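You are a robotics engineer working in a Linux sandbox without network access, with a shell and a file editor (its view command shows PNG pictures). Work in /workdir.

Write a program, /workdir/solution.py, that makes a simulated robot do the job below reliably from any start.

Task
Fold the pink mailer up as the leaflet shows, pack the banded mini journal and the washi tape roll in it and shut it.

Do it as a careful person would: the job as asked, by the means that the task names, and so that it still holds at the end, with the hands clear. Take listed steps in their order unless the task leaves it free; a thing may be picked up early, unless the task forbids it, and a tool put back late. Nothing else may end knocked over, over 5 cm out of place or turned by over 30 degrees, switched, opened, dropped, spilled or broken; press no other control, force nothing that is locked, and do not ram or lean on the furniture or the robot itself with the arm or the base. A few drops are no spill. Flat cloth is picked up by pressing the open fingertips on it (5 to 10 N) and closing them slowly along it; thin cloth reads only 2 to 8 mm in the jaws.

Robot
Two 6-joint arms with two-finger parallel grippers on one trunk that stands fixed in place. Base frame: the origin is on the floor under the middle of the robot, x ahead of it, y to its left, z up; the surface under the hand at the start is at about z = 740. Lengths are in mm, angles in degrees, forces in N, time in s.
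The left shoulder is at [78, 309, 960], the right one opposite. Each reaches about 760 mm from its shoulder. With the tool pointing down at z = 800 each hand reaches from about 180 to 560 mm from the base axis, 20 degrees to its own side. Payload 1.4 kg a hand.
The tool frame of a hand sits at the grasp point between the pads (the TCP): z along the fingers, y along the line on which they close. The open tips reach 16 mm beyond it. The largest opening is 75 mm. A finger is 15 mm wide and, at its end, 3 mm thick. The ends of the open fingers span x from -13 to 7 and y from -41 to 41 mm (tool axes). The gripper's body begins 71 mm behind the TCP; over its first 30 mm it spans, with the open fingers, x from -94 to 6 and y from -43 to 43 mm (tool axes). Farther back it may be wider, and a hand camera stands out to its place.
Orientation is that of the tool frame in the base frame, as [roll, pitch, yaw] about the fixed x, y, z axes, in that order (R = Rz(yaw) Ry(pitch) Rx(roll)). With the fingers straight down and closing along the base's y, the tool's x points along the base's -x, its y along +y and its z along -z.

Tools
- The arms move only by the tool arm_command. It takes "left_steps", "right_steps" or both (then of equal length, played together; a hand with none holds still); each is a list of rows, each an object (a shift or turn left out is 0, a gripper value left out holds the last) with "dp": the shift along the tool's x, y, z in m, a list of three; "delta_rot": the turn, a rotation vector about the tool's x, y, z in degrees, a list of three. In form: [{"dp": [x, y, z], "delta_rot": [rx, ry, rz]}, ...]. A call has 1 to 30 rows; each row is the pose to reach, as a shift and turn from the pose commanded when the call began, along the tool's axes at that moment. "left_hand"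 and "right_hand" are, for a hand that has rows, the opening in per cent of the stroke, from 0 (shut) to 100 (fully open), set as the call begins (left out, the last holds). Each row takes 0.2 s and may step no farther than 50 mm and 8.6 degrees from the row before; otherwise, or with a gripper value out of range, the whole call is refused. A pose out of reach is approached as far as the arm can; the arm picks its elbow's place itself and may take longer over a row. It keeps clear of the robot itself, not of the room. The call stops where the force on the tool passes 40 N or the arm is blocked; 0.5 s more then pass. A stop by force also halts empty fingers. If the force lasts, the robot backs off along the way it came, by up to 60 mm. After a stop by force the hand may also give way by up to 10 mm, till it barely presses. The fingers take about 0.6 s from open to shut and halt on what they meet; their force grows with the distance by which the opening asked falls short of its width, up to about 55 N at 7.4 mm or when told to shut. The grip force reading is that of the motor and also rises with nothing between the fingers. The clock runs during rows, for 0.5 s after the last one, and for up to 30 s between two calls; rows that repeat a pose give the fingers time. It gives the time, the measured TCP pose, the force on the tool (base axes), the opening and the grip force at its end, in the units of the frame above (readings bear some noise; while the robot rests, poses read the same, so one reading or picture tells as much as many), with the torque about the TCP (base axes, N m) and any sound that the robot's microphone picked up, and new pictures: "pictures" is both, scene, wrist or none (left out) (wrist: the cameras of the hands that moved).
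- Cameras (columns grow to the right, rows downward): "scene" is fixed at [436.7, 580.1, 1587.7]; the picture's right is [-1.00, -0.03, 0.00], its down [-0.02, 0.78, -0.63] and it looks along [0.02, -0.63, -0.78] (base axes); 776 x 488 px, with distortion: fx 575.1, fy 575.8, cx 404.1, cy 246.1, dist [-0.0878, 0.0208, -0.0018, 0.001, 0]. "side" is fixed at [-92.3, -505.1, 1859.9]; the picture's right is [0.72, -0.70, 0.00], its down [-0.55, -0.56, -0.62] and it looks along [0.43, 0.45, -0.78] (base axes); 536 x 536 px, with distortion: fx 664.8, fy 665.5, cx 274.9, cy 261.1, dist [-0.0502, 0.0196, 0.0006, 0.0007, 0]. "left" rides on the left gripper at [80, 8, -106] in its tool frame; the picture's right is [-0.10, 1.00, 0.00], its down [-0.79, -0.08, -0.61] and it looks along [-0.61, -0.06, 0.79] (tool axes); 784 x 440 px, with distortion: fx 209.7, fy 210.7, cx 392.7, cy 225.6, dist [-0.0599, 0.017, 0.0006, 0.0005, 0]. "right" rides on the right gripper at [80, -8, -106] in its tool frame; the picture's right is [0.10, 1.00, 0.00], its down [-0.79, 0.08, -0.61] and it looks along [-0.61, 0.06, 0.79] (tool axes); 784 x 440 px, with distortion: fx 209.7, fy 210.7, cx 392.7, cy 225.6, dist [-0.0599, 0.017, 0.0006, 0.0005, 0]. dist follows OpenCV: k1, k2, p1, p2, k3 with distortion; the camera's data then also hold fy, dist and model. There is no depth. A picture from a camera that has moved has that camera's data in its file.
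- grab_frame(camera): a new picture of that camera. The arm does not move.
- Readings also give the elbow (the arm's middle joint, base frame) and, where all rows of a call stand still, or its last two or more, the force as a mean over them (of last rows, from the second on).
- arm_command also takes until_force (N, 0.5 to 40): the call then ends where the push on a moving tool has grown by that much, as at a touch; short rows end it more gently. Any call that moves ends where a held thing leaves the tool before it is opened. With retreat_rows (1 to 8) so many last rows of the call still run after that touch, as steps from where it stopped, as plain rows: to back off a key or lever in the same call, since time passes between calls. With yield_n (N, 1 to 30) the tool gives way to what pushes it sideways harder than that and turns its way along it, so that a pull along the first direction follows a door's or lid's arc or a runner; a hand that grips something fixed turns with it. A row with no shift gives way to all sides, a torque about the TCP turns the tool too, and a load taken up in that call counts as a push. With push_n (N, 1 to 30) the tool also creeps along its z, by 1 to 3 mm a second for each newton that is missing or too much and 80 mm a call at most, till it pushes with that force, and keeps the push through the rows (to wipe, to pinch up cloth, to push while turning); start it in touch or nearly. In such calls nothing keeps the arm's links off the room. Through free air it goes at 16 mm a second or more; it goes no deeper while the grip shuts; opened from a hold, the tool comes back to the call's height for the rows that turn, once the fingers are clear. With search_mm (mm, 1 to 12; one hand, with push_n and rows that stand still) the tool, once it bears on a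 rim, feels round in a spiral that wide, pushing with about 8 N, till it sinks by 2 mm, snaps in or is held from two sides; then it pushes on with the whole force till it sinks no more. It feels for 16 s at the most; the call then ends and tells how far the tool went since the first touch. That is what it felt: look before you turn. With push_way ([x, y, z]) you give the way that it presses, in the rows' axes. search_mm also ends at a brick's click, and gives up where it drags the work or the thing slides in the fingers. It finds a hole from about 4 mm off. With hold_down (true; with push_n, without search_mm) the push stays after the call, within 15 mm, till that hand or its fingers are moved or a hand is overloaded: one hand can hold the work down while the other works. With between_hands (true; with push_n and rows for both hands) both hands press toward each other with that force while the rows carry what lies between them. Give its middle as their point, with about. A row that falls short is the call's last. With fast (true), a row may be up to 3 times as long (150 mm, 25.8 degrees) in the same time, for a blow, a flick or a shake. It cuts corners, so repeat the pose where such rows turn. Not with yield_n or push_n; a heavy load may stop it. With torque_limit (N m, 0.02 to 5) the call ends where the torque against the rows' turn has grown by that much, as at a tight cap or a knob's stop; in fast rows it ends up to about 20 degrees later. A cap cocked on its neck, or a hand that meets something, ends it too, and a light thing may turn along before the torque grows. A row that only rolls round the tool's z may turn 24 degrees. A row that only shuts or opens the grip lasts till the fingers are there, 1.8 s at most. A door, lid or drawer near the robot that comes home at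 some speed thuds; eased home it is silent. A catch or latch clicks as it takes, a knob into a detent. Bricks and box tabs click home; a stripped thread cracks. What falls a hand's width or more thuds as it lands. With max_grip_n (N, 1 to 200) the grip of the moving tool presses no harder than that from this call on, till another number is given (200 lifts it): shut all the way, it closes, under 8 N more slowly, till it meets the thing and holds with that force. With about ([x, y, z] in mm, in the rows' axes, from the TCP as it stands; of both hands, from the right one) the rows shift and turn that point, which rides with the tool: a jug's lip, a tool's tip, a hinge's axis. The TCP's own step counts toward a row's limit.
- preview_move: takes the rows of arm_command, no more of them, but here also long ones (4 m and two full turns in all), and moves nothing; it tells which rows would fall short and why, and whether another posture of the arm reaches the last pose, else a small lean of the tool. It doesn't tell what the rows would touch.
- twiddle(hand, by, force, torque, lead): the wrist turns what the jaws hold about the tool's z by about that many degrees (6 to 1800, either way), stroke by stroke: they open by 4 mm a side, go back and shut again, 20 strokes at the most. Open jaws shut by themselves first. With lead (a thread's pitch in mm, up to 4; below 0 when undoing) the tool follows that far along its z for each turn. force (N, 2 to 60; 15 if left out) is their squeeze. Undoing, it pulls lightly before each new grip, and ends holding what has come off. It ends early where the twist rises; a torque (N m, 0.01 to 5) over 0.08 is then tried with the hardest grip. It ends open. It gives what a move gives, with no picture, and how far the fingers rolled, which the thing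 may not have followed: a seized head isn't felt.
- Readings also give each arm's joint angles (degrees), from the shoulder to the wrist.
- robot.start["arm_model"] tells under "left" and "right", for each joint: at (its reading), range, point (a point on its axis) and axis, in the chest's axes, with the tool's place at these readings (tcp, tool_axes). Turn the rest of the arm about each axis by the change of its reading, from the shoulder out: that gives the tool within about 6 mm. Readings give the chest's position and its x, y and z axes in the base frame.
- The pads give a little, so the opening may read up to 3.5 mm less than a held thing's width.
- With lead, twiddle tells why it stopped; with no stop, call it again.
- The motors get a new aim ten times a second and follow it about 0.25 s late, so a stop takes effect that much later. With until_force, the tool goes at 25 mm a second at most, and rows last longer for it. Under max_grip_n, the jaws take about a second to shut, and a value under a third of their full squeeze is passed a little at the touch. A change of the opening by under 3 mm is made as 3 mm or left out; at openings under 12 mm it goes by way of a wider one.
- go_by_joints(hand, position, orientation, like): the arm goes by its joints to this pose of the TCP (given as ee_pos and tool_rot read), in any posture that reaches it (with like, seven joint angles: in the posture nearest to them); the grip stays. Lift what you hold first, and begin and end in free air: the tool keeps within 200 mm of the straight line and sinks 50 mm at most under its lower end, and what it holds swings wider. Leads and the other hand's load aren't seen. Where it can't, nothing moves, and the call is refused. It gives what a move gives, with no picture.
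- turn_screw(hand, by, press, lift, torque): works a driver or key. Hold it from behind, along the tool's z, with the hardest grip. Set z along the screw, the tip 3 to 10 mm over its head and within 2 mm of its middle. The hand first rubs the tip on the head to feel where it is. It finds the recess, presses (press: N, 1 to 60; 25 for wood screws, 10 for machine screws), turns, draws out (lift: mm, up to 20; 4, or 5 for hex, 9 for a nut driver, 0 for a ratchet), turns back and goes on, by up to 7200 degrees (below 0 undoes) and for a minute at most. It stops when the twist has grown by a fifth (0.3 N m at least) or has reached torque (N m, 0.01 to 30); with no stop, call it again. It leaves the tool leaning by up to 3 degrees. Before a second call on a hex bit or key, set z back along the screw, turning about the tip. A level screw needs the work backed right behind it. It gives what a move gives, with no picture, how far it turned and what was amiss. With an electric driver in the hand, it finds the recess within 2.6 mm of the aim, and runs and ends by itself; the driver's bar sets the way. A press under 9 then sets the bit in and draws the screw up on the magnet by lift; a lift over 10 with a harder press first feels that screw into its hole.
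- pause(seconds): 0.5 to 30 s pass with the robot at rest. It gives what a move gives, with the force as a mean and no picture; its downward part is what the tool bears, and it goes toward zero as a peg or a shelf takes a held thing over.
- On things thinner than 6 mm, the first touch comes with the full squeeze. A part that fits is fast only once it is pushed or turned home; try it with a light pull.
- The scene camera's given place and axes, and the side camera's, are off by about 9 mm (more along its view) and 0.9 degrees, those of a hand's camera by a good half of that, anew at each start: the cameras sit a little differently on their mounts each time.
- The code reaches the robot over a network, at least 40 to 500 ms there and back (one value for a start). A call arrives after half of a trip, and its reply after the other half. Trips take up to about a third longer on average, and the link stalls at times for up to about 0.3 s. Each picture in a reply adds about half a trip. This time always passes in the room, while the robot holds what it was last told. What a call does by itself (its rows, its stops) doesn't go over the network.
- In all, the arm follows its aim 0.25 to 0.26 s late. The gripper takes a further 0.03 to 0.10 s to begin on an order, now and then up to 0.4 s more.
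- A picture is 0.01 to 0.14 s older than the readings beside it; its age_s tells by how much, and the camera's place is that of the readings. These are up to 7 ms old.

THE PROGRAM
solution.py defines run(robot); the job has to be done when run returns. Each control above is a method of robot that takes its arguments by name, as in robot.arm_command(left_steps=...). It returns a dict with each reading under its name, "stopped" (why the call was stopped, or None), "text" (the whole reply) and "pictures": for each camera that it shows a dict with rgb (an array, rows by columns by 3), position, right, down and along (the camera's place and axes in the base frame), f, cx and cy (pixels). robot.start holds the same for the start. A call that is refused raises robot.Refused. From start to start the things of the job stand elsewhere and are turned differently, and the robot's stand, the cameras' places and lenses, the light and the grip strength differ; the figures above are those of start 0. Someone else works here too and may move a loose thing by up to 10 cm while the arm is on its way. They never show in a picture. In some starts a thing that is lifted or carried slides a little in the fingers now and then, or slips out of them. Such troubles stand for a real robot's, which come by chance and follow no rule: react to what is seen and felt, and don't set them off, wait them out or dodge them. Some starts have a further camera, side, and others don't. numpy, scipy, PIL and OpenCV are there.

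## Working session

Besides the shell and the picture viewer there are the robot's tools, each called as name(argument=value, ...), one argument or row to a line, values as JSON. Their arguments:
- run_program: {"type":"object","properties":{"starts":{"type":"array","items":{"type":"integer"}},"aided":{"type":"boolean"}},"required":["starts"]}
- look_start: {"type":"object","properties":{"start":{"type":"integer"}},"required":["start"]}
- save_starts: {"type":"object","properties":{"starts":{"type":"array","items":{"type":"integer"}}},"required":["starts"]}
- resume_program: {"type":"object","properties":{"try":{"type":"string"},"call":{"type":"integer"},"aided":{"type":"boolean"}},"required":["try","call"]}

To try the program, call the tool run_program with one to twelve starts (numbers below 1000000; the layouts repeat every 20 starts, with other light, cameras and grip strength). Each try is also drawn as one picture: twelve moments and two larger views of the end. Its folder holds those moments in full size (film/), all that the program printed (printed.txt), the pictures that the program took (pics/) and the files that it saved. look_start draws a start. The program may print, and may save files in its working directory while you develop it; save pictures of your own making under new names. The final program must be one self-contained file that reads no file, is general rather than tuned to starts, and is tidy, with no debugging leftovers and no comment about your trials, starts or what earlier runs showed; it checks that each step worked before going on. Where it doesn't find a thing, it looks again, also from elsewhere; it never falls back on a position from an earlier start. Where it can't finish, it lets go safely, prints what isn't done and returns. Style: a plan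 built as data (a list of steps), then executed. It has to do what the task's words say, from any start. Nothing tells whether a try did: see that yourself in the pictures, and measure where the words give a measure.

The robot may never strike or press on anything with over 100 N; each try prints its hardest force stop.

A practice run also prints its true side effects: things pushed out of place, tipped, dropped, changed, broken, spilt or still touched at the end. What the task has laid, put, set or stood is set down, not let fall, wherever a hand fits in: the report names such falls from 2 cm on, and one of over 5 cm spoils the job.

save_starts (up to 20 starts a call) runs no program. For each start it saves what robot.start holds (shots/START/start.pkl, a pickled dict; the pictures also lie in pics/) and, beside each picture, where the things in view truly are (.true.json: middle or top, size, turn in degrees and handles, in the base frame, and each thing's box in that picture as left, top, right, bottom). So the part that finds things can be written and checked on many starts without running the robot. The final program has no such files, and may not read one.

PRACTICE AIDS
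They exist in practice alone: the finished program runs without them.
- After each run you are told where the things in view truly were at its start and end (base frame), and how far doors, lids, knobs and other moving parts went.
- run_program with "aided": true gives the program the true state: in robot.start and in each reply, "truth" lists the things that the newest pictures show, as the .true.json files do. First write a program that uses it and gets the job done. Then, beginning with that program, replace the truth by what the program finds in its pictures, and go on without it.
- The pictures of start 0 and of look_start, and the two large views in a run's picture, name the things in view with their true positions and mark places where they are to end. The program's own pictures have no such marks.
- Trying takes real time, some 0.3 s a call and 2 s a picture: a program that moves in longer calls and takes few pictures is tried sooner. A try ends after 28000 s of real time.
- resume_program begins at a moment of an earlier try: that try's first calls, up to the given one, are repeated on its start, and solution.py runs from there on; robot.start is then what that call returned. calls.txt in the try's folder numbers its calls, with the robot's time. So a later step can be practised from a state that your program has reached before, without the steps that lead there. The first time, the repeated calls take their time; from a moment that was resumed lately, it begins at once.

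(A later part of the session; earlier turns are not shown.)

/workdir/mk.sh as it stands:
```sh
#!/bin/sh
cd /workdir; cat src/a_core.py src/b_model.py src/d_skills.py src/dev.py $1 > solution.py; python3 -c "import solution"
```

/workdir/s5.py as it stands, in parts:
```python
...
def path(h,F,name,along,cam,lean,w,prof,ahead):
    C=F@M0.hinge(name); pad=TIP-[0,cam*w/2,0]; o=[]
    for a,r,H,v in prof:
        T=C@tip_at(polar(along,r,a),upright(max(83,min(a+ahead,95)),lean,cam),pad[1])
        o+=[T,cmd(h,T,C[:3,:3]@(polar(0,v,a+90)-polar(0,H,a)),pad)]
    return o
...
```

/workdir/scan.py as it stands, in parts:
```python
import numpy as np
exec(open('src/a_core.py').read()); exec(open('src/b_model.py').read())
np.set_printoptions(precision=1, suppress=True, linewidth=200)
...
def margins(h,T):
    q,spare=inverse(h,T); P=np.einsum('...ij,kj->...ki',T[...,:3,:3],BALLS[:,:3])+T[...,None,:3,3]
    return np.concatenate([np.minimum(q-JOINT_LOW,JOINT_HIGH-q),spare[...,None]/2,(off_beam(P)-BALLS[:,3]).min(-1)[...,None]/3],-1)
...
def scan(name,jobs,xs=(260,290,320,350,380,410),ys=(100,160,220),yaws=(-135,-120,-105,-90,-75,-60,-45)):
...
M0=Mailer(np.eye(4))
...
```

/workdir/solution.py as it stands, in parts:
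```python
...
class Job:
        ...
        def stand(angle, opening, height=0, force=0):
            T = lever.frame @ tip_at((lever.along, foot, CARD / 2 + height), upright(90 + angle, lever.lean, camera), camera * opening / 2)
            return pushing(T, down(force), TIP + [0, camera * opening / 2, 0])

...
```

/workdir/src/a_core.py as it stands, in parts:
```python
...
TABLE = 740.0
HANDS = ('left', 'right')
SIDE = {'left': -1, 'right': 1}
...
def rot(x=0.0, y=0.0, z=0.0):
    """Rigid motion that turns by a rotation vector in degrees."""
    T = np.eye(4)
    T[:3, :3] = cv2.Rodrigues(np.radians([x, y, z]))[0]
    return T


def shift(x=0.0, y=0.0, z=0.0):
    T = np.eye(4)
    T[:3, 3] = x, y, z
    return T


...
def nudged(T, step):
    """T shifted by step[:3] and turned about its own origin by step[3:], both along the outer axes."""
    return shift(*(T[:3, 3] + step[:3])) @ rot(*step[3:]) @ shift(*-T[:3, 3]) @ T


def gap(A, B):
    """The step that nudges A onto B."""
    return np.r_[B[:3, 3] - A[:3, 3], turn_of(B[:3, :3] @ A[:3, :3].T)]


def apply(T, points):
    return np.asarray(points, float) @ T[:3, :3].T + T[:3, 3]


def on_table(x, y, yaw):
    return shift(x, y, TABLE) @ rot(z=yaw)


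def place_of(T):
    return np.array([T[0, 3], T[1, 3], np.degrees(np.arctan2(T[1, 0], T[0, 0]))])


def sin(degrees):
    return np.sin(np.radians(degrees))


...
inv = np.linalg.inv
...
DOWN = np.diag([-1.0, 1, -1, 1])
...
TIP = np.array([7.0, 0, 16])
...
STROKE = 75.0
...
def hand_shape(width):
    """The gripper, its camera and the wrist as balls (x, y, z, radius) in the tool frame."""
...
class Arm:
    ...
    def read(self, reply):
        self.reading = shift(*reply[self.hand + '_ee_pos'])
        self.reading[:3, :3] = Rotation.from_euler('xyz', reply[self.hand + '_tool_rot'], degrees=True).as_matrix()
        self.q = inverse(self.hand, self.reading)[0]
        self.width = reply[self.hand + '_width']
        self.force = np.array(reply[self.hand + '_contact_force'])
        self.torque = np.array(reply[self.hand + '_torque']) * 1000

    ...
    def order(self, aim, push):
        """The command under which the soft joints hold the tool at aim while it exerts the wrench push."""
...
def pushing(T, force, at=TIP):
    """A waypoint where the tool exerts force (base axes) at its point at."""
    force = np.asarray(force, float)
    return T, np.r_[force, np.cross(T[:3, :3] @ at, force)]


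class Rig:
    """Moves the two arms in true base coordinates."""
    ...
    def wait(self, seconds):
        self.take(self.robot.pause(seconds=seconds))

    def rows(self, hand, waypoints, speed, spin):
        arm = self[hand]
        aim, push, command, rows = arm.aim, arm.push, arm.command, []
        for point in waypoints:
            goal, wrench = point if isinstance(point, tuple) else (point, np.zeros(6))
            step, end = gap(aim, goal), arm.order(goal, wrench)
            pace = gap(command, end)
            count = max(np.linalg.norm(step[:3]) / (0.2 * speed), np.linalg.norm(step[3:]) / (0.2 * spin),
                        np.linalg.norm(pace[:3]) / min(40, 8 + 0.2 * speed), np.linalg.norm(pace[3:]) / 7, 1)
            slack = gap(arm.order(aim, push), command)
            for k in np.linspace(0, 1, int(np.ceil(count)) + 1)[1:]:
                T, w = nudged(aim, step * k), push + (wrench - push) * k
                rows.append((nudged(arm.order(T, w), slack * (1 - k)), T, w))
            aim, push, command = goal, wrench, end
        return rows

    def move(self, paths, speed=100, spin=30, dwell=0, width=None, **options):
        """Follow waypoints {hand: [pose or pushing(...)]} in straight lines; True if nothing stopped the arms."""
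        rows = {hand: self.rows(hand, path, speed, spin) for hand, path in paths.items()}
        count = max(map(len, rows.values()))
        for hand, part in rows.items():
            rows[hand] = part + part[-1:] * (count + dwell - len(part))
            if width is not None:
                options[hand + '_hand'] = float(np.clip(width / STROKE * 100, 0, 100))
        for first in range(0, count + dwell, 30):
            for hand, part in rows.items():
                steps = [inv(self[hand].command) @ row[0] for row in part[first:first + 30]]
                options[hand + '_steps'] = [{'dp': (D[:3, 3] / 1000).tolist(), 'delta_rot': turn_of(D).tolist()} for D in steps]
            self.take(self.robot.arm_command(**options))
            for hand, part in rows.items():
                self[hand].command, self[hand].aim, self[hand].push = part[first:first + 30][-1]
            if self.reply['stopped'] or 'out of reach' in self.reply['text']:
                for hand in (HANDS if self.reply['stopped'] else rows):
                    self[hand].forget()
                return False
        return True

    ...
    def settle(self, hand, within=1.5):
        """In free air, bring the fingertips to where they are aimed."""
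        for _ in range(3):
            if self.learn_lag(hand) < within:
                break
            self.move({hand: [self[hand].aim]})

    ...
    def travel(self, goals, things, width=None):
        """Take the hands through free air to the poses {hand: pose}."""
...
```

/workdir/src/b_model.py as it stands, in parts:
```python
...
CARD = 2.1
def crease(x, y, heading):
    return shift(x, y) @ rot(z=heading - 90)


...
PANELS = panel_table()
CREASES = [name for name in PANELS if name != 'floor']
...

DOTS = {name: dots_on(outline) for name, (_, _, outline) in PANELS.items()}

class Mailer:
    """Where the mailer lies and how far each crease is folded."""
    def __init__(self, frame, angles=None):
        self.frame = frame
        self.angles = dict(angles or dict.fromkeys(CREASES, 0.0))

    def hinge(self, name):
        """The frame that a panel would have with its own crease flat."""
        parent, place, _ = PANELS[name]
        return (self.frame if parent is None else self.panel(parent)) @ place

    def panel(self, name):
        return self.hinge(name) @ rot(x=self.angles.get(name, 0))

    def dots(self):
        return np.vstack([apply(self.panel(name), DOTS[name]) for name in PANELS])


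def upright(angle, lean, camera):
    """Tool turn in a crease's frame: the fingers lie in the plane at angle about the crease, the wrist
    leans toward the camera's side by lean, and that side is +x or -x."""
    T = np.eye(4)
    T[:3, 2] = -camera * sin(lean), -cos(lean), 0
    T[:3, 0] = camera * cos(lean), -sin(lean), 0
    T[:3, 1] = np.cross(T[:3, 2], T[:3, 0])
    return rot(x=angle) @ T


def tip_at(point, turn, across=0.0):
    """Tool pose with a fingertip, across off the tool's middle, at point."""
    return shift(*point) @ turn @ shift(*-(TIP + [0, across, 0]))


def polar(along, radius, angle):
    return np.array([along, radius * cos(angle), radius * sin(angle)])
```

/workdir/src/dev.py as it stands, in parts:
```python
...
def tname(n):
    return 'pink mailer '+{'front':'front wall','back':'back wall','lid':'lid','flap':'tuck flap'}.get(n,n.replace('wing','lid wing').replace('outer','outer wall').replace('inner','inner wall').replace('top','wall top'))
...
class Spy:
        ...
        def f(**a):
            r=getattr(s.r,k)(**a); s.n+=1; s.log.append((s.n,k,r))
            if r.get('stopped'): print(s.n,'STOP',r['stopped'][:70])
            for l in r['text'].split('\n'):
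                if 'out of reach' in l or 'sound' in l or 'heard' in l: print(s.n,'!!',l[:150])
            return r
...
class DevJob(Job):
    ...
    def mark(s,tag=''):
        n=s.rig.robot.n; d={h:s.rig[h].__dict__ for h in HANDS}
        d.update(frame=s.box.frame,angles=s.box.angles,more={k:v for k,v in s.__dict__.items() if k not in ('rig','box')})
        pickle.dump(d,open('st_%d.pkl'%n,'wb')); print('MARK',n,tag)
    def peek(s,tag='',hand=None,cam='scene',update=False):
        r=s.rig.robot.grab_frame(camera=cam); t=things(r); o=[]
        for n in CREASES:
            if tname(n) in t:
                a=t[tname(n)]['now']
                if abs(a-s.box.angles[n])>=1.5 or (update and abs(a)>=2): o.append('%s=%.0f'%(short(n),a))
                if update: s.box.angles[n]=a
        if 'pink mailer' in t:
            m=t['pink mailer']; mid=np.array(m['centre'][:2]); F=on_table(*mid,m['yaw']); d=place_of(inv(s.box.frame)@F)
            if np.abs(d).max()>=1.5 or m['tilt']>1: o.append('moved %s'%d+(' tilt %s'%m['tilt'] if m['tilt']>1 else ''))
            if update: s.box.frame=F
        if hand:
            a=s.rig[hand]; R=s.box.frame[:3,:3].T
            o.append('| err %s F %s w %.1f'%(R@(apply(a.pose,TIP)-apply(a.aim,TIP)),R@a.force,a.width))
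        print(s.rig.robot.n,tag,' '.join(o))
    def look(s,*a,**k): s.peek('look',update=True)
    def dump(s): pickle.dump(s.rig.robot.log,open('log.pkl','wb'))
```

```bash
cd /workdir; cat > s10.py <<'E'
from scan import *
def tilt(pivot,a): return shift(y=pivot)@rot(x=a)@shift(y=-pivot)
def handle(side,lean,cam,along=0,ang=52):
    return M0.hinge(side+' inner')@tip_at(polar(along,37,ang),upright(ang,lean,cam))
def ear(wall,a,lean=15,skew=0,side='right',h=22,depth=20):
    M=Mailer(np.eye(4)); M.angles[wall]=a; name='%s %s ear'%(side,wall)
    s=np.sign(PANELS[name][2][0][0])   # +x of the crease frame is the wall's top when s>0
    return M.hinge(name)@tip_at(polar(s*h,48-depth,skew),upright(skew,-lean,-s))
if __name__=='__main__':
  xs=(290,320,350,380,410); ys=(40,100,160,215); yaws=(-120,-105,-90,-75)
  for wall,T0 in (('back',tilt(-109,25)),('front',tilt(53,-35))):
    scan(wall+' R bite',[[('right',[T0@ear(wall,0,15,15)@shift(z=-d) for d in (0,50)])]],xs,ys,yaws)
    scan(wall+' R twist',[[('right',[shift(z=110)@ear(wall,a) for a in (20,60,100,140)])]],xs,ys,yaws)
    scan(wall+' L tilt+level',[[('left',[T0@handle('left',12,-1,ang=40),shift(z=110)@handle('left',12,-1,ang=40)])]],xs,ys,yaws)
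E
python3 s10.py
```

```text
back R bite x= (290, 320, 350, 380, 410)
  -120 y40 -6G -2G  7G 17G 27E |y100 -6G -2G  7G 17G 27G |y160 -6G -2G  7G 17G 27G |y215 -6G -2G  7G 17G 27G
  -105 y40 12G 18E 18E 18E 18E |y100 12G 22G 24E 23E 23E |y160 12G 22G 31E 29E 28E |y215 12G 22G 32G 35E 34E
   -90 y40 17E 17E 17E 17E 16D |y100 18E 18E 17E 17E 17E |y160 21E 21E 20E 19E 19E |y215 26E 25E 24E 23E 22E
   -75 y40  1D -8D   D   D   R |y100 17E  6D   D   R   R |y160 17E 14R -1R   R   R |y215 18E 12R -2R   R   R
back R twist x= (290, 320, 350, 380, 410)
  -120 y40   D   D   D   D -6D |y100   D   D -6D -3D  0D |y160 -9D -3D  0G  6D  8D |y215 -5G -1G  0G  6G 14G
  -105 y40   D   D -6D  0D  5E |y100   D -7D -2D  3D  8D |y160 -2D  0D  4D  8D 12D |y215  0G  6G 11D 14D 17D
   -90 y40  4D -6D   D   D   D |y100  1D  3E  3E  3E  0R |y160  5D  8E  7E  6E  5E |y215 11D 14E 12E 11E  9E
   -75 y40   D   D   D   D   R |y100   D   D   D   R   R |y160 -9D   R   R   R   R |y215  4E -5R   R   R   R
back L tilt+level x= (290, 320, 350, 380, 410)
  -120 y40 134  84  14 -94   4 |y100  34 -14 -94   4   4 |y160 -64   4   4   4   4 |y215   4   4   4   4   r
  -105 y40 12g 22g 275 244 194 |y100 12g 174 154 114  64 |y160  84  64  24 -14 -84 |y215 -14 -44 -84   4   4
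   -90 y40 -6g -2g  7g 17g 27g |y100 -6g -2g  7g 17g 275 |y160  3g  4g 10g 19g 194 |y215  94  94  94  84  64
   -75 y40 -93 -6g -6g -3g  6g |y100 -6g -6g -6g -3g  6g |y160 -6g -6g -6g -3g  6g |y215  5g  6g  6g  6g 11g
front R bite x= (290, 320, 350, 380, 410)
  -120 y40   C   D   D   D -4C |y100 -9G -9G -9G -7G -3G |y160 -9G -9G -9G -7G -3G |y215 -9G -9G -9G -7G -3G
  -105 y40   B   D   C -4C  2C |y100   D -8G -4G  0G  7C |y160 -9G -8G -4G  0G 10G |y215 -9G -8G -4G  0G 10G
   -90 y40 -5G  0G  0F -1F -3F |y100 -5G  0G  9C 16C 20F |y160 -5G  0G  9G 19G 27C |y215 -5G  0G  9G 19G 29G
   -75 y40   F   F   F   F   F |y100   F   F   F   F   F |y160  9G 11F  6F  1F -2F |y215  9G 19G 20F 16F 13F
front R twist x= (290, 320, 350, 380, 410)
  -120 y40   D   D   D   D   D |y100   G   D   D   D   D |y160   G   G   G   G   G |y215   G   G   G   G   G
  -105 y40   D   D   D   D   D |y100   D   D   D   D   D |y160   D   D   D   D   D |y215   G   G   G   G -6G
   -90 y40   B   D   D   D   D |y100   D   D   D   D   D |y160   D   D   D   D   D |y215   D   D   D -8D -4D
   -75 y40   D -7D   D   D   D |y100   D   D   D -9D   D |y160   D   D   D -4D  2D |y215   D -9D -4D  0D  5D
front L tilt+level x= (290, 320, 350, 380, 410)
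  -120 y40   4   4   r   r   r |y100   4   4   r   r   r |y160   4   4   r   r   r |y215   4   4   r   r   r
  -105 y40 134  64 -34   4   4 |y100  54 -24   4   4   r |y160 -34   4   4   4   r |y215   4   4   4   4   r
   -90 y40 14g 20g 254 194 134 |y100 14g 194 144  84  14 |y160 134  84  34 -34   4 |y215  34 -14 -84   4   4
   -75 y40  9g 13g 14g 19g 26g |y100  9g 13g 14g 19g 26g |y160  9g 13g 14g 19g 174 |y215 164 144 124  84  44
```

```bash
cd /workdir; cat > opt.py <<'E'
from scan import *
def cem(f,lo,hi,n=60,it=40,seed=0):
    r=np.random.default_rng(seed); lo=np.array(lo,float); hi=np.array(hi,float); m=(lo+hi)/2; s=(hi-lo)/3; bx,bv=None,-1e9
    for i in range(it):
        X=np.clip(m+s*r.standard_normal((n,len(m))),lo,hi)
        if bx is not None: X[0]=bx
        v=np.array([f(x) for x in X]); o=np.argsort(-v)[:n//6]
        if v[o[0]]>=bv: bx,bv=X[o[0]].copy(),v[o[0]]
        s=0.7*s+0.3*np.sqrt(((X[o]-m)**2).mean(0)); m=X[o].mean(0)
    return bx,bv
HS=hand_shape(40)
def low(Ts,skip=0):
    b=HS[HS[:,2]<16-skip]; Ts=np.array(Ts); return ((Ts[:,2,:3]@b[:,:3].T)+Ts[:,2,3:4]-b[:,3]).min()-TABLE
def mm(h,Ts):
    m=margins(h,np.array(Ts)).min(0); k=m.argmin(); return m[k],h[0]+'123456rg'[k]
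E
cat > s11.py <<'E'
from opt import *
from s10 import tilt,handle,ear
import sys
def ev(p,wall,show=False):
    lam,x,y,yaw,al,phi,lean,skew,x2,y2,z2,yaw2,be,ga,phi2,sk2=p
    sg=1 if wall=='back' else -1; piv=-109 if wall=='back' else 53
    F0=on_table(x,y,yaw)@tilt(piv,sg*al); F1=shift(x2,y2,TABLE+z2)@rot(z=yaw2)@rot(y=ga)@rot(x=be); st=gap(F0,F1)
    L=[];R=[F0@ear(wall,0,lean,skew)@shift(z=-50)]; D=[]
    for k,a in ((0,0),(.5,35),(1,80),(1,110),(1,140)):
        F=nudged(F0,st*k); L.append(F@handle('left',lam,-1,ang=phi+(phi2-phi)*k)); R.append(F@ear(wall,a,lean,skew+(sk2-skew)*k))
        D+= [apply(F,[[s*210,t*53,0] for s in (1,) for t in (1,-1)])] if k==1 else []
    R.append(R[3]@shift(z=-45))
    o=[mm('left',L),mm('right',R),((low(R)-28)/2,'lowR'),((low(L)-10)/2,'lowL'),((np.vstack(D)[:,2].min()-TABLE-25)/2,'flap')]
    if show: print(wall,p.round(0),[(round(a),b) for a,b in o])
    return min(a for a,b in o)
for wall,y0,l1 in (('back',140,20),('front',215,55)):
  for lam in (0,15):
    for seed in (0,1):
      p,v=cem(lambda p:ev(p,wall),[lam,280,y0,-125,20,25,5,0,260,0,40,-125,-40,-30,10,-10],[lam,390,260,-60,40,60,l1,30,400,260,220,-60,40,30,60,10],seed=seed,it=30); ev(p,wall,True)
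E
time python3 s11.py
```

```text
back [   0.  390.  178. -102.   36.   56.   12.   20.  397.  124.  133.  -91.   14.  -15.   59.    5.] [(35, 'lg'), (36, 'r6'), (36, 'lowR'), (35, 'lowL'), (75, 'flap')]
back [   0.  389.  168. -104.   37.   55.   20.   21.  400.   87.  140.  -88.    8.  -19.   57.    9.] [(36, 'l5'), (37, 'r6'), (37, 'lowR'), (36, 'lowL'), (88, 'flap')]
back [  15.  390.  175. -105.   32.   60.   16.   30.  395.  175.  135.  -94.   11.  -10.   59.   -1.] [(34, 'l5'), (34, 'rg'), (33, 'lowR'), (34, 'lowL'), (68, 'flap')]
back [  15.  390.  190. -105.   32.   60.   16.   30.  386.   96.  123.  -94.   -1.  -18.   57.    1.] [(33, 'l5'), (35, 'rg'), (33, 'lowR'), (34, 'lowL'), (81, 'flap')]
front [  0. 361. 226. -70.  26.  60.  38.  30. 386.  20. 210. -96.  22.  -5.  60.  -5.] [(14, 'l4'), (12, 'r6'), (12, 'lowR'), (12, 'lowL'), (92, 'flap')]
front [  0. 343. 245. -70.  26.  60.  36.  30. 376. 139. 173. -88.  21.  -8.  50.   4.] [(14, 'l4'), (13, 'r6'), (12, 'lowR'), (12, 'lowL'), (79, 'flap')]
front [  15.  363.  236.  -62.   36.   60.   51.   16.  391.   41.  206. -108.   18.    4.   44.   -2.] [(25, 'l4'), (24, 'r6'), (19, 'lowR'), (18, 'lowL'), (76, 'flap')]
front [ 15. 322. 230. -72.  36.  60.  21.  17. 354. 143. 157. -99.  11. -23.  59.   1.] [(21, 'l4'), (21, 'rg'), (19, 'lowR'), (18, 'lowL'), (103, 'flap')]
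real	0m17.538s
user	0m17.700s
sys	0m0.032s
```

```bash
cd /workdir; python3 - <<'E'
import re
s=open('src/b_model.py').read()
s=s.replace('''        self.angles = dict(angles or dict.fromkeys(CREASES, 0.0))
''','''        self.angles = dict(angles or dict.fromkeys(CREASES, 0.0))

    def folded(self, changes):
        """The same mailer with other angles; a side's 'flap' angle is shared by its two upper creases."""
        box = Mailer(self.frame, self.angles)
        for name, angle in changes.items():
            if name in HANDS:
                box.angles[name + ' top'] = box.angles[name + ' inner'] = angle / 2
            else:
                box.angles[name] = angle
        return box

    def placed(self, x, y, yaw, pitch=0, roll=0, lift=0):
        """The same mailer at a stance: its lowest corner is lift above the table."""
        box = Mailer(rot(z=yaw) @ rot(y=roll) @ rot(x=pitch), self.angles)
        box.frame = shift(x, y, TABLE + CARD / 2 + lift - box.corners()[:, 2].min()) @ box.frame
        return box

    def stance(self):
        pitch, roll, yaw = Rotation.from_matrix(self.frame[:3, :3]).as_euler('xyz', degrees=True)
        return np.array([*self.frame[:2, 3], yaw, pitch, roll, self.corners()[:, 2].min() - TABLE - CARD / 2])

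    def toward(self, other, share):
        angles = {name: angle + share * (other.angles[name] - angle) for name, angle in self.angles.items()}
        return Mailer(self.frame, angles).placed(*self.stance() + share * (other.stance() - self.stance()))
''')
s=s.replace('''    def dots(self):
        return np.vstack([apply(self.panel(name), DOTS[name]) for name in PANELS])
''','''    def panels(self):
        frames = {None: self.frame}
        for name, (parent, place, _) in PANELS.items():
            frames[name] = frames[parent] @ place @ rot(x=self.angles.get(name, 0))
        return frames

    def dots(self, table=DOTS):
        frames = self.panels()
        return np.vstack([apply(frames[name], table[name]) for name in PANELS])

    def corners(self):
        return self.dots(CORNERS)
''')
s=s.replace('''DOTS = {name''','''CORNERS = {name: np.c_[outline, np.zeros(len(outline))] for name, (_, _, outline) in PANELS.items()}
DOTS = {name''')
open('src/b_model.py','w').write(s)
E
cat > s12.py <<'E'
from opt import *
def grip(name,along,r,lean,cam): return tip_at((along,r,0),upright(0,lean,cam))
def ear(wall,lean,h=22,depth=20):
    name='right %s ear'%wall; s=np.sign(PANELS[name][2][0][0]); return name,tip_at((s*h,48-depth,0),upright(0,-lean,-s))
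LAM=12;PHI=55
GL=grip('left inner',0,37,LAM,-1)
def ev(p,wall,show=False,dx=(0,)):
    x,y,yaw,al,lean,skew,x2,y2,yaw2,be,ga,z2,sk2=p; name,GR=ear(wall,lean)
    M=M0.folded({'left':PHI,'back':85*(wall=='front')}); L=[];R=[];far=[]
    A=M.folded({name:skew}).placed(x,y,yaw,al); B=M.folded({wall:140,name:sk2}).placed(x2,y2,yaw2,be,ga,z2)
    C=M.folded({wall:86}).placed(*((x,y,yaw,al) if wall=='back' else END))
    S=[A,A.toward(B,.33),A.toward(B,.66),B,B.toward(C,.5),C]
    for d in dx:
      for i,s in enumerate(S):
        D=shift(d*(1,.66,.33,0,.5,1)[i]); L.append(D@s.panel('left inner')@GL); R.append(D@s.panel(name)@GR)
        if i in (0,5): R.append(R[-1]@shift(z=-45))
    far=max((c[:,0]-0.35*(c[:,2]-TABLE)).max() for c in (s.corners() for s in S[:3]))
    o=[mm('left',L),mm('right',R),((low(R)-(22 if wall=='back' else 0)),'lowR'),((low(L)),'lowL'),((540-far),'far')]
    if show: print(wall,p.round(0),[(round(a),b) for a,b in o])
    return min(a for a,b in o)
END=(350,200,-93)
if __name__=='__main__':
 for seed in (0,1):
  p,v=cem(lambda p:ev(p,'back',dx=(0,45)),[320,140,-125,25,5,0,300,60,-125,-20,-30,0,-10],[380,240,-60,45,20,30,400,240,-60,40,30,150,10],seed=seed,it=22,n=48); ev(p,'back',True,(0,45))
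  p,v=cem(lambda p:ev(p,'front'),[300,215,-125,-50,20,0,300,60,-125,-20,-30,0,-10],[380,260,-55,-20,55,30,400,240,-60,40,30,150,10],seed=seed,it=22,n=48); ev(p,'front',True)
E
time python3 s12.py
```

```text
back [366. 240. -96.  36.  18.  17. 391. 194. -98.  19. -14.   0.  -4.] [(30, 'l5'), (32, 'r4'), (44, 'lowR'), (35, 'lowL'), (33, 'far')]
front [ 364.  231.  -58.  -36.   45.    7.  348.  103. -100.   30.    5.  125.    3.] [(22, 'lg'), (24, 'rg'), (22, 'lowR'), (22, 'lowL'), (34, 'far')]
back [358. 240. -99.  35.  20.  21. 400.  60. -99.   5. -10.  54.  -9.] [(31, 'l5'), (31, 'rg'), (46, 'lowR'), (73, 'lowL'), (36, 'far')]
front [ 371.  222.  -62.  -31.   45.   10.  322.  127. -103.   13.   13.  108.    2.] [(24, 'lg'), (24, 'rg'), (22, 'lowR'), (22, 'lowL'), (36, 'far')]
real	0m21.418s
user	0m21.545s
sys	0m0.036s
```

```bash
cd /workdir; cp src/d_skills.py src/old_skills4.py; python3 - <<'E'
s=open('src/a_core.py').read()
a=s.index('    def rows(self, hand'); b=s.index('        for first in range(0, count + dwell, 30):')
s=s[:a]+'''    def rows(self, paths, speed, spin):
        """Cut the paths, which have equally many waypoints, into rows (command, aim, push) that keep time."""
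        rows = {hand: [(self[hand].command, self[hand].aim, self[hand].push)] for hand in paths}
        for points in zip(*paths.values()):
            legs, count = {}, 1
            for hand, point in zip(paths, points):
                command, aim, push = rows[hand][-1]
                goal, wrench = point if isinstance(point, tuple) else (point, np.zeros(6))
                step, pace = gap(aim, goal), gap(command, self[hand].order(goal, wrench))
                count = max(np.linalg.norm(step[:3]) / (0.2 * speed), np.linalg.norm(step[3:]) / (0.2 * spin),
                            np.linalg.norm(pace[:3]) / min(40, 8 + 0.2 * speed), np.linalg.norm(pace[3:]) / 7, count)
                legs[hand] = aim, step, push, wrench, gap(self[hand].order(aim, push), command)
            for k in np.linspace(0, 1, int(np.ceil(count)) + 1)[1:]:
                for hand, (aim, step, push, wrench, slack) in legs.items():
                    T, w = nudged(aim, step * k), push + (wrench - push) * k
                    rows[hand].append((nudged(self[hand].order(T, w), slack * (1 - k)), T, w))
        return {hand: part[1:] for hand, part in rows.items()}

    def move(self, paths, speed=100, spin=30, dwell=0, width=None, **options):
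        """Follow waypoints {hand: [pose or pushing(...)]} in straight lines; True if nothing stopped the arms."""
        longest = max(map(len, paths.values()))
        rows = self.rows({hand: path + path[-1:] * (longest - len(path)) for hand, path in paths.items()}, speed, spin)
        count = max(map(len, rows.values()))
        for hand, part in rows.items():
            rows[hand] = part + part[-1:] * dwell
            if width is not None:
                options[hand + '_hand'] = float(np.clip(width / STROKE * 100, 0, 100))
'''+s[b:]
open('src/a_core.py','w').write(s)

s=open('src/dev.py').read()
a=s.index("        if 'pink mailer' in t:"); b=s.index("        if hand:")
s=s[:a]+'''        if 'pink mailer' in t:
            M=Mailer(np.eye(4),{n:t[tname(n)]['now'] if tname(n) in t else s.box.angles[n] for n in CREASES}); m=t['pink mailer']; A=[[0,0,1.05]]; B=[m['centre']]
            for n in ('front','back','left outer','right outer','lid','left top','right top'):
                if tname(n) in t and (PANELS[n][0]=='floor' or tname(PANELS[n][0]) in t):
                    c=t[tname(n)]; H=M.hinge(n)
                    for k in (-40,0,40): A.append(H[:3,3]+k*H[:3,0]); B.append(np.array(c['pivot'])+k*np.array(c['axis']))
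            A=np.array(A,float); B=np.array(B,float); F=np.eye(4)
            if m['tilt']<1 and m['centre'][2]<743 or len(A)<5: F=shift(*m['centre'][:2],TABLE)@rot(z=m['yaw'])
            else: F[:3,:3]=Rotation.align_vectors(B-B.mean(0),A-A.mean(0))[0].as_matrix(); F[:3,3]=B.mean(0)-F[:3,:3]@A.mean(0)
            d=gap(np.eye(4),inv(s.box.frame)@F)
            if np.abs(d).max()>=1.5: o.append('moved %s'%d.round().astype(int))
            if update: s.box.frame=F
'''+s[b:]
s=s.replace("    def look(s,*a,**k): s.peek('look',update=True)","    def look(s,*a,**k): s.peek('look',update=True); s.regrip()")
s=s.replace("if abs(a-s.box.angles[n])>=1.5 or (update and abs(a)>=2)","if abs(a-s.box.angles[n])>=2.5")
open('src/dev.py','w').write(s)
E
cat > src/d_skills.py <<'E'


# ---------------------------------------------------------------- handling the card

TRAIL = 100
OTHER = {'left': 'right', 'right': 'left'}


def leaning(hand, heading, lean, spin=0):
    """Tool turn in the mailer's frame: the wrist leans to the front (heading 0) or to the hand's own side (90);
    the camera is on that side, turned further by spin."""
    return rot(z=heading * SIDE[hand]) @ rot(x=lean) @ rot(z=90 + spin * SIDE[hand]) @ DOWN


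def back_off(T, distance):
    return T @ shift(z=-distance)


def down(force):
    return np.array([0, 0, -force])


def flap_grip(side, lean, ahead=25, depth=20):
    """A grip on a side's inner wall, ahead of its middle, with the camera to the front."""
    return side + ' inner', tip_at((SIDE[side] * ahead, 56.9 - depth, 0), upright(0, lean, SIDE[side]))


def ear_grip(wall, lean, height=22, depth=20):
    """A grip on a wall's right ear, from its free end, with the camera toward the wall's foot."""
    top = 1 if wall == 'front' else -1
    return 'right %s ear' % wall, tip_at((top * height, 48 - depth, 0), upright(0, -lean, -top))


class Job:
    def __init__(self, robot):
        self.rig = Rig(robot)
        self.box = None
        self.grips = {}

    def reach(self, hand, pose, width=None):
        self.rig.travel({hand: pose}, self.box.dots(), width)

    def go(self, hand, *waypoints, **options):
        return self.rig.move({hand: list(waypoints)}, **options)

    def view_pose(self, hand):
        s = SIDE[hand]
        return on_table(*place_of(self.box.frame)) @ tip_at((190 * s, -20, 150), rot(y=10 * s) @ rot(z=90) @ DOWN)

    def park(self, *hands):
        for hand in hands:
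            self.reach(hand, self.view_pose(hand))

    def regrip(self):
        """Note anew how the hands hold the mailer, as it is now known to stand."""
        self.grips = {hand: (name, inv(self.box.panel(name)) @ self.rig[hand].aim) for hand, (name, _) in self.grips.items()}

    def bring(self, *goals, press=0, speed=110, spin=30):
        """Take the mailer through these states with the hands that hold it."""
        paths = {hand: [] for hand in self.grips}
        for goal in goals:
            ends = [gap(self.box.panel(name) @ grip, goal.panel(name) @ grip) for name, grip in self.grips.values()]
            count = 1 + int(max(max(np.linalg.norm(step[:3]) / 40, np.linalg.norm(step[3:]) / 11) for step in ends))
            for share in np.linspace(0, 1, count + 1)[1:]:
                state = self.box.toward(goal, share)
                for hand, (name, grip) in self.grips.items():
                    paths[hand].append(pushing(state.panel(name) @ grip, down(press)))
            self.box = goal
        return self.rig.move(paths, speed=speed, spin=spin)

    def bite(self, hand, name, grip, width, skew=0, run_up=45):
        """Come in along a panel, or askew to it, and close the jaws on it."""
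        bitten = self.box.folded({name: self.box.angles[name] + skew})
        T = bitten.panel(name) @ grip
        opened = shift(*self.box.panel(name)[:3, 2] * -37 * sin(skew)) @ T
        self.reach(hand, back_off(opened, run_up), width)
        self.rig.settle(hand)
        self.go(hand, opened, speed=50)
        self.peek('in', hand)  #dev
        self.go(hand, opened, T, width=0, max_grip_n=200, dwell=3, speed=40)
        self.box, self.grips[hand] = bitten, (name, grip)
        self.peek('bitten', hand)  #dev

    def let_go(self, hand, width=30, distance=45):
        T = self.rig[hand].aim
        self.go(hand, T, T, back_off(T, distance), width=width, speed=70)
        self.grips.pop(hand, None)

    def hold(self, hand, x, y, heading=45, lean=35, spin=0, force=20, brace=(0, 0)):
        """Pin the floor down with the shut fingers; the wrist leans to the front (heading 0) or to its side (90)."""
        def pose(height):
            return self.box.frame @ tip_at((x, y, CARD + height), leaning(hand, heading, lean, spin))

        self.reach(hand, pose(45), 0)
        self.go(hand, pose(10), speed=70)
        self.rig.settle(hand, 2)
        self.go(hand, pose(-2), self.bearing_down(hand, pose(0), force, brace), speed=14)
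        self.peek('hold', hand)  #dev

    def bearing_down(self, hand, T, force, brace=(0, 0)):
        """A waypoint that presses down; far out, where the arm is soft, it leans outward a little."""
        outward = T[:3, 3] - [60, -300 * SIDE[hand], T[2, 3]]
        for slant in np.arange(0, 0.21, 0.04):
            push = self.box.frame[:3, :3] @ (*brace, -force) + outward / np.linalg.norm(outward) * slant * force
            trail = np.linalg.norm(gap(T, self.rig[hand].order(*pushing(T, push)))[:3])
            if trail < TRAIL:
                break
        return pushing(T, push * min(1, TRAIL / trail))

    def unhold(self, hand):
        T = self.rig[hand].aim
        self.go(hand, shift(z=3) @ T, shift(z=60) @ T, speed=70)

    def pick_flap(self, hand, lean, thrust=7.5, width=34, ahead=25):
        """Raise the end of a flat side flap with one pad against its edge, and close the jaws on it."""
        arm, s, radius, slope = self.rig[hand], SIDE[hand], 60.4, 83
        C = Mailer(self.box.frame).hinge(hand + ' inner') @ shift(y=-3.5)
        pad = TIP - [0, s * width / 2, 0]

        def finger(point, force=(0, 0, 0)):
            return pushing(C @ tip_at(point, upright(slope, lean, s), pad[1]), C[:3, :3] @ force, pad)

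        def contact(angle):
            return polar(s * ahead, radius, angle) - polar(0, np.interp(angle, [40, slope], [2, 20]), slope) + polar(0, sin(angle), angle - 90)

        def bearing(angle, lead):
            spring = 130 * np.radians(min(angle, 11 + 0.45 * angle)) / np.linalg.norm(contact(angle)[1:])
            along = thrust * np.interp(angle, [25, slope], [1, 0.25])
            return finger(contact(angle) + polar(0, lead, angle + 90), polar(0, spring, angle + 90) - polar(0, along, angle))

        edge = polar(s * ahead, radius, 0)
        self.reach(hand, finger(edge + (0, 5, 35))[0], width)
        self.go(hand, finger(edge + (0, 5, 8)), speed=50)
        self.rig.settle(hand, 1)
        self.go(hand, finger(edge + (0, 5, -3)), finger(edge + (0, 5, -1), (0, 0, -3)),
                finger(edge + (0, 0, -1), (0, -2, -3)), finger(edge + (0, 0, -1), (0, -thrust - 1, -2.5)), speed=14)
        self.peek('thrust', hand)  #dev
        last, lead = 0, 3
        for angle in (22, 45, 65, slope):
            self.go(hand, *[bearing(a, lead) for a in np.linspace(last, angle, 4)[1:]], speed=35)
            self.peek('lifted %d lead %.0f' % (angle, lead), hand)  #dev
            behind = (contact(angle) - apply(inv(C) @ arm.pose, pad)) @ polar(0, 1, angle + 90)
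            last, lead = angle, np.clip(lead + 0.9 * behind, -10, 30)
        self.box = self.box.folded({hand: slope})
        name, grip = self.grips[hand] = flap_grip(hand, lean, ahead)
        self.go(hand, self.box.panel(name) @ grip, width=0, max_grip_n=200, dwell=3, speed=50)
        self.peek('picked', hand)  #dev
E
cat > e15.py <<'E'
def run(robot):
    j=DevJob(robot); r=j.rig
    j.hold('right',10,-10,force=15,brace=(-3,0)); j.mark()
    j.pick_flap('left',12); j.unhold('right'); j.park('right'); j.mark()
    j.bring(j.box.folded({'left':125}),press=4); j.peek('swung','left')
    j.bring(j.box.folded({'left':55}),press=2); j.peek('back','left'); j.mark()
    j.bring(j.box.placed(360,220,-98,35)); j.look(); j.mark()
    j.bite('right',*ear_grip('back',18),55,18); j.mark()
    j.bring(j.box.folded({'back':140,'right back ear':0}).placed(390,150,-98,10,-12,50)); j.peek('twisted','right'); j.mark()
    r.wait(30); j.peek('held','right')
    j.bring(j.box.folded({'back':86}).placed(360,220,-98,35)); j.peek('eased','right')
    j.let_go('right'); j.look(); j.mark(); j.dump()
E
./mk.sh e15.py; python3 -c "
from scan import *
for n in ('right front ear','right back ear'): print(n,PANELS[n][2][0])"
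```

```text
right front ear (3.5, 0)
right back ear (-3.5, 0)
```

run_program(
  starts=[0],
  aided=true,
)

```text
start 0: the program ran to its end; ended at 107 s after 45 calls; force stops 0; side effects: none; picture: runs/044_start0/film.png
truly, at the start (base frame, mm): pink mailer middle [390.0, 70.0, 741.0], turned -108.0 degrees; banded mini journal middle [508.0, -229.0, 752.0], turned -5.0 degrees; pink mailer inside top [394.0, 69.0, 743.0], turned -108.0 degrees; washi tape roll middle [495.0, -323.0, 752.0], turned 171.0 degrees; order board middle [503.0, -269.0, 742.0], turned -9.0 degrees; pink mailer right inner wall middle [333.0, -102.0, 741.0], turned to -0.0 degrees (shut 90.0, open 0.0); pink mailer right wall top middle [343.0, -72.0, 741.0], turned to -0.0 degrees (shut 90.0, open 0.0); pink mailer right back ear middle [431.0, -57.0, 741.0], turned to 0.0 degrees (shut 90.0, open 0.0); pink mailer right outer wall middle [353.0, -42.0, 741.0], turned to -0.0 degrees (shut 90.0, open 0.0); pink mailer right lid wing middle [511.0, -73.0, 741.0], turned to 0.0 degrees (shut 90.0, open 0.0); pink mailer right front ear middle [281.0, -7.0, 741.0], turned to -0.0 degrees (shut 90.0, open 0.0); pink mailer left front ear middle [349.0, 197.0, 741.0], turned to -0.0 degrees (shut 90.0, open 0.0); pink mailer back wall middle [467.0, 45.0, 741.0], turned to -0.0 degrees (shut 90.0, open 0.0); pink mailer left inner wall middle [447.0, 242.0, 741.0], turned to -0.0 degrees (shut 90.0, open 0.0); pink mailer lid middle [542.0, 20.0, 741.0], turned to -0.0 degrees (shut 90.0, open 0.0); pink mailer left wall top middle [437.0, 212.0, 741.0], turned to -0.0 degrees (shut 90.0, open 0.0)
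truly, at the end (base frame, mm): pink mailer middle [388.0, 74.0, 742.0], turned -110.0 degrees; banded mini journal middle [518.0, -207.0, 752.0], turned -5.0 degrees; pink mailer inside top [391.0, 73.0, 743.0], turned -110.0 degrees; washi tape roll middle [497.0, -323.0, 752.0], turned 171.0 degrees; pink mailer right outer wall middle [348.0, -36.0, 742.0], turned to 0.0 degrees (shut 90.0, open 0.0); pink mailer front wall middle [312.0, 101.0, 742.0], turned to 0.0 degrees (shut 90.0, open 0.0); pink mailer right front ear middle [277.0, 0.0, 742.0], turned to 0.0 degrees (shut 90.0, open 0.0); pink mailer right wall top middle [337.0, -67.0, 742.0], turned to 0.0 degrees (shut 90.0, open 0.0); pink mailer back wall middle [464.0, 47.0, 741.0], turned to -0.0 degrees (shut 90.0, open 0.0); pink mailer right back ear middle [426.0, -53.0, 741.0], turned to -0.0 degrees (shut 90.0, open 0.0); pink mailer right inner wall middle [327.0, -97.0, 742.0], turned to -0.0 degrees (shut 90.0, open 0.0); pink mailer left outer wall middle [427.0, 185.0, 742.0], turned to 0.0 degrees (shut 90.0, open 0.0); pink mailer left front ear middle [349.0, 202.0, 742.0], turned to 0.0 degrees (shut 90.0, open 0.0); pink mailer right lid wing middle [505.0, -72.0, 742.0], turned to 0.0 degrees (shut 90.0, open 0.0); pink mailer lid middle [538.0, 21.0, 742.0], turned to 0.0 degrees (shut 90.0, open 0.0); pink mailer left back ear middle [498.0, 149.0, 742.0], turned to 0.0 degrees (shut 90.0, open 0.0)
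truly, parts that move: pink mailer right inner wall turns from 90 (shut) to 0 (open) degrees: -0 at the start, -0 to -0 on the way, -0 at the end; pink mailer right wall top turns from 90 (shut) to 0 (open) degrees: -0 at the start, -0 to -0 on the way, 0 at the end; pink mailer right back ear turns from 90 (shut) to 0 (open) degrees: 0 at the start, 0 to 0 on the way, -0 at the end; pink mailer right outer wall turns from 90 (shut) to 0 (open) degrees: -0 at the start, -0 to -0 on the way, 0 at the end; pink mailer right lid wing turns from 90 (shut) to 0 (open) degrees: 0 at the start, 0 to 0 on the way, 0 at the end; pink mailer right front ear turns from 90 (shut) to 0 (open) degrees: -0 at the start, -0 to -0 on the way, 0 at the end; pink mailer left front ear turns from 90 (shut) to 0 (open) degrees: -0 at the start, -0 to -0 on the way, 0 at the end; pink mailer back wall turns from 90 (shut) to 0 (open) degrees: -0 at the start, -0 to -0 on the way, -0 at the end
4 hold | err [ 1.2 -2.9 -3.6] F [ 6.  -1.6 15.2] w 0.0
MARK 4 
11 thrust | err [ 2.4 -1.8 -1.9] F [-10.9   2.5   2.1] w 35.1
13 lifted 22 lead 3 lt=9 li=9 | err [-1.5 -2.1 -6.3] F [-9.   1.7 -0.2] w 35.1
15 lifted 45 lead 6 lt=16 li=25 | err [-7.  -1.  -5.8] F [-6.9 -0.8  1.6] w 35.1
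17 lifted 65 lead 9 lt=12 li=50 | err [-12.6   0.1   2.9] F [-6.2 -2.6  4.8] w 34.8
19 lifted 83 lead 10 lt=9 li=108 | err [11.5  0.1 11.5] F [0.4 1.1 5.7] w 34.2
21 picked lt=3 li=54 | err [ 5.8 -2.4 -0.8] F [ 0.7 -1.7 -0.1] w 0.0
MARK 23 
25 swung lt=3 li=54 | err [  6.8  -6.2 -15.3] F [-1.1 -2.1  0.5] w 0.0
27 back lt=3 li=51 | err [-0.5 -0.9 -5.1] F [ 2.2 -2.8 -0.5] w 0.0
MARK 27 
29 look lt=2 li=47 moved [142   6 -81 -35  -3 -10]
MARK 29 
35 in | err [ 1.2 26.1 27.7] F [ 4.5  1.9 19. ] w 54.8
37 bitten rbe=0 | err [-8.3 22.7  6.4] F [-1.1 -1.5 11.9] w 0.0
MARK 37 
39 twisted ba=-0 moved [  55  -10 -107  -11   11  -13] | err [ 14.5   5.  -41. ] F [-0.3  1.1 -1.1] w 0.0
MARK 39 
41 held ba=-0 moved [  55  -10 -107  -11   11  -13] | err [ 14.6   3.7 -42. ] F [-0.5 -0.1  0.4] w 0.0
43 eased ba=-0 moved [141   3 -79 -35  -4 -12] | err [ 22.7 -12.4 -40.7] F [ 1.3 -0.2  0.8] w 0.0
45 look ba=-0 moved [141   3 -79 -35  -4 -12]
MARK 45
```

```bash
cd /workdir; python3 - <<'E'
s=open('src/d_skills.py').read()
a=s.index('    def pick_flap(')
s=s[:a]+'''    def flap_angle(self, side):
        return self.box.angles[side + ' top'] + self.box.angles[side + ' inner']

    def flick(self, hand, lean=10, width=30, ahead=25, goal=115):
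        """Raise the end of a side flap: one pad bears against its edge and carries it round the crease."""
        s, radius, slope, start = SIDE[hand], 60.4, 83, self.flap_angle(hand)
        C = Mailer(self.box.frame).hinge(hand + ' inner') @ shift(y=-3.5)
        pad = TIP - [0, s * width / 2, 0]
        sunk = min(12, 2 + radius * sin(start))
        thrust = np.interp(sunk, [4, 10], [8, 3])

        def finger(point, force=(0, 0, 0)):
            return pushing(C @ tip_at(point, upright(slope, lean, s), pad[1]), C[:3, :3] @ force, pad)

        def contact(angle):
            return polar(s * ahead, radius, angle) - polar(0, sunk, max(slope, angle))

        def bearing(angle):
            spring = 130 * np.radians(min(angle - start, 11 + 0.45 * angle)) / (radius - sunk)
            force = polar(0, spring + 1.2, angle + 90) - polar(0, thrust * np.interp(angle, [25, 80], [1, 0.45]), angle)
            return finger(contact(angle), force)

        edge = contact(start)
        self.reach(hand, finger(edge + (0, 5, sunk + 35))[0], width)
        self.go(hand, finger(edge + (0, 5, sunk + 8)), speed=50)
        self.rig.settle(hand, 1)
        self.go(hand, finger(edge + (0, 5, -1)), finger(edge + (0, 5, 0), down(3 * (sunk < 8))),
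                finger(edge, (0, -thrust / 3, -thrust / 3)), finger(edge, (0, -thrust - 1, -thrust / 3)), speed=14)
        self.peek('thrust', hand)  #dev
        self.go(hand, *[bearing(a) for a in np.linspace(start, goal, 12)[1:]], speed=40)
        self.peek('flicked', hand)  #dev
        self.go(hand, finger(contact(goal) + (0, 0, 30)), finger(contact(70) + (0, 0, 45)), speed=70)
        self.box = self.box.folded({hand: 0.55 * (goal - 20)})

    def take_flap(self, hand, lean):
        skew = max(0, 52 - self.flap_angle(hand))
        self.bite(hand, *flap_grip(hand, lean), 30 + skew / 4, skew)
'''
open('src/d_skills.py','w').write(s)
E
cat > e15.py <<'E'
def run(robot):
    j=DevJob(robot,('044_start0',4)); r=j.rig
    j.flick('left'); j.unhold('right'); j.park('right'); j.look(); j.mark()
    j.take_flap('left',12); assert r['left'].width>1
    j.bring(j.box.folded({'left':125}),press=4); j.peek('swung','left')
    j.bring(j.box.folded({'left':55}),press=2); j.peek('back','left'); j.mark()
    j.bring(j.box.placed(360,220,-98,35)); j.look(); j.mark()
    j.bite('right',*ear_grip('back',18),55,18); j.mark(); assert r['right'].width>1
    j.bring(j.box.folded({'back':140,'right back ear':0}).placed(390,150,-98,10,-12,50)); j.peek('twisted','right'); j.mark()
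    r.wait(30); j.peek('held','right')
    j.bring(j.box.folded({'back':86}).placed(360,220,-98,35)); j.peek('eased','right')
    j.let_go('right'); j.look(); j.mark(); j.dump()
E
./mk.sh e15.py
```

```text
(no output)
```

resume_program(
  try="044_start0",
  call=4,
  aided=true,
)

```text
start 0: the program crashed; ended at 46 s after 20 calls; force stops 0; side effects: none; picture: runs/045_start0/film.png
truly, at the start (base frame, mm): pink mailer middle [390.0, 70.0, 741.0], turned -108.0 degrees; banded mini journal middle [508.0, -229.0, 752.0], turned -5.0 degrees; pink mailer inside top [394.0, 69.0, 743.0], turned -108.0 degrees; washi tape roll middle [495.0, -323.0, 752.0], turned 171.0 degrees; order board middle [503.0, -269.0, 742.0], turned -9.0 degrees; pink mailer right inner wall middle [333.0, -102.0, 741.0], turned to -0.0 degrees (shut 90.0, open 0.0); pink mailer right wall top middle [343.0, -72.0, 741.0], turned to -0.0 degrees (shut 90.0, open 0.0); pink mailer right back ear middle [431.0, -57.0, 741.0], turned to 0.0 degrees (shut 90.0, open 0.0); pink mailer right outer wall middle [353.0, -42.0, 741.0], turned to -0.0 degrees (shut 90.0, open 0.0); pink mailer right lid wing middle [511.0, -73.0, 741.0], turned to 0.0 degrees (shut 90.0, open 0.0); pink mailer right front ear middle [281.0, -7.0, 741.0], turned to -0.0 degrees (shut 90.0, open 0.0); pink mailer left front ear middle [349.0, 197.0, 741.0], turned to -0.0 degrees (shut 90.0, open 0.0); pink mailer back wall middle [467.0, 45.0, 741.0], turned to -0.0 degrees (shut 90.0, open 0.0); pink mailer left inner wall middle [447.0, 242.0, 741.0], turned to -0.0 degrees (shut 90.0, open 0.0); pink mailer lid middle [542.0, 20.0, 741.0], turned to -0.0 degrees (shut 90.0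, open 0.0); pink mailer left wall top middle [437.0, 212.0, 741.0], turned to -0.0 degrees (shut 90.0, open 0.0)
truly, at the end (base frame, mm): pink mailer middle [392.0, 67.0, 742.0], turned -108.0 degrees; banded mini journal middle [508.0, -229.0, 752.0], turned -5.0 degrees; pink mailer inside top [395.0, 66.0, 743.0], turned -108.0 degrees; washi tape roll middle [495.0, -323.0, 752.0], turned 171.0 degrees; pink mailer left inner wall middle [449.0, 239.0, 742.0], turned to 0.0 degrees (shut 90.0, open 0.0); pink mailer left wall top middle [439.0, 210.0, 742.0], turned to -0.0 degrees (shut 90.0, open 0.0); pink mailer left outer wall middle [428.0, 179.0, 742.0], turned to 0.0 degrees (shut 90.0, open 0.0); pink mailer left front ear middle [350.0, 194.0, 742.0], turned to 0.0 degrees (shut 90.0, open 0.0); pink mailer left back ear middle [500.0, 144.0, 742.0], turned to 0.0 degrees (shut 90.0, open 0.0); pink mailer right inner wall middle [335.0, -105.0, 742.0], turned to -0.0 degrees (shut 90.0, open 0.0); pink mailer right wall top middle [344.0, -75.0, 742.0], turned to -0.0 degrees (shut 90.0, open 0.0); pink mailer right outer wall middle [355.0, -44.0, 742.0], turned to 0.0 degrees (shut 90.0, open 0.0); pink mailer right front ear middle [283.0, -10.0, 742.0], turned to 0.0 degrees (shut 90.0, open 0.0); pink mailer front wall middle [315.0, 93.0, 742.0], turned to 0.0 degrees (shut 90.0, open 0.0); pink mailer left lid wing middle [574.0, 110.0, 742.0], turned to 0.0 degrees (shut 90.0, open 0.0); pink mailer right back ear middle [433.0, -60.0, 742.0], turned to 0.0 degrees (shut 90.0, open 0.0)
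truly, parts that move: pink mailer right inner wall turns from 90 (shut) to 0 (open) degrees: -0 at the start, -0 to -0 on the way, -0 at the end; pink mailer right wall top turns from 90 (shut) to 0 (open) degrees: -0 at the start, -0 to -0 on the way, -0 at the end; pink mailer right back ear turns from 90 (shut) to 0 (open) degrees: 0 at the start, 0 to 0 on the way, 0 at the end; pink mailer right outer wall turns from 90 (shut) to 0 (open) degrees: -0 at the start, -0 to -0 on the way, 0 at the end; pink mailer right lid wing turns from 90 (shut) to 0 (open) degrees: 0 at the start, 0 to 0 on the way, 0 at the end; pink mailer right front ear turns from 90 (shut) to 0 (open) degrees: -0 at the start, -0 to -0 on the way, 0 at the end; pink mailer left front ear turns from 90 (shut) to 0 (open) degrees: -0 at the start, -0 to -0 on the way, 0 at the end; pink mailer back wall turns from 90 (shut) to 0 (open) degrees: -0 at the start, -0 to -0 on the way, 0 at the end
10 thrust | err [ 2.2 -0.7 -0.6] F [-9.4 -1.1  3.2] w 31.3
12 flicked | err [11.8 -7.  -8.3] F [-0.7 -0.5  1.9] w 30.4
16 look lt=-0 li=0
MARK 16 
22 in moved [3 2 0 0 0 0] | err [-8.8  0.4 11.9] F [-3.7 -0.8  6.2] w 43.2
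24 bitten li=0 moved [3 2 0 0 0 0] | err [-1.  -0.7 -5.1] F [-0.3  1.4 -1.2] w 0.0
Traceback (most recent call last):
  File "solution.py", line 661, in run
    j.take_flap('left',12); assert r['left'].width>1
                                   ^^^^^^^^^^^^^^^^^
AssertionError
```

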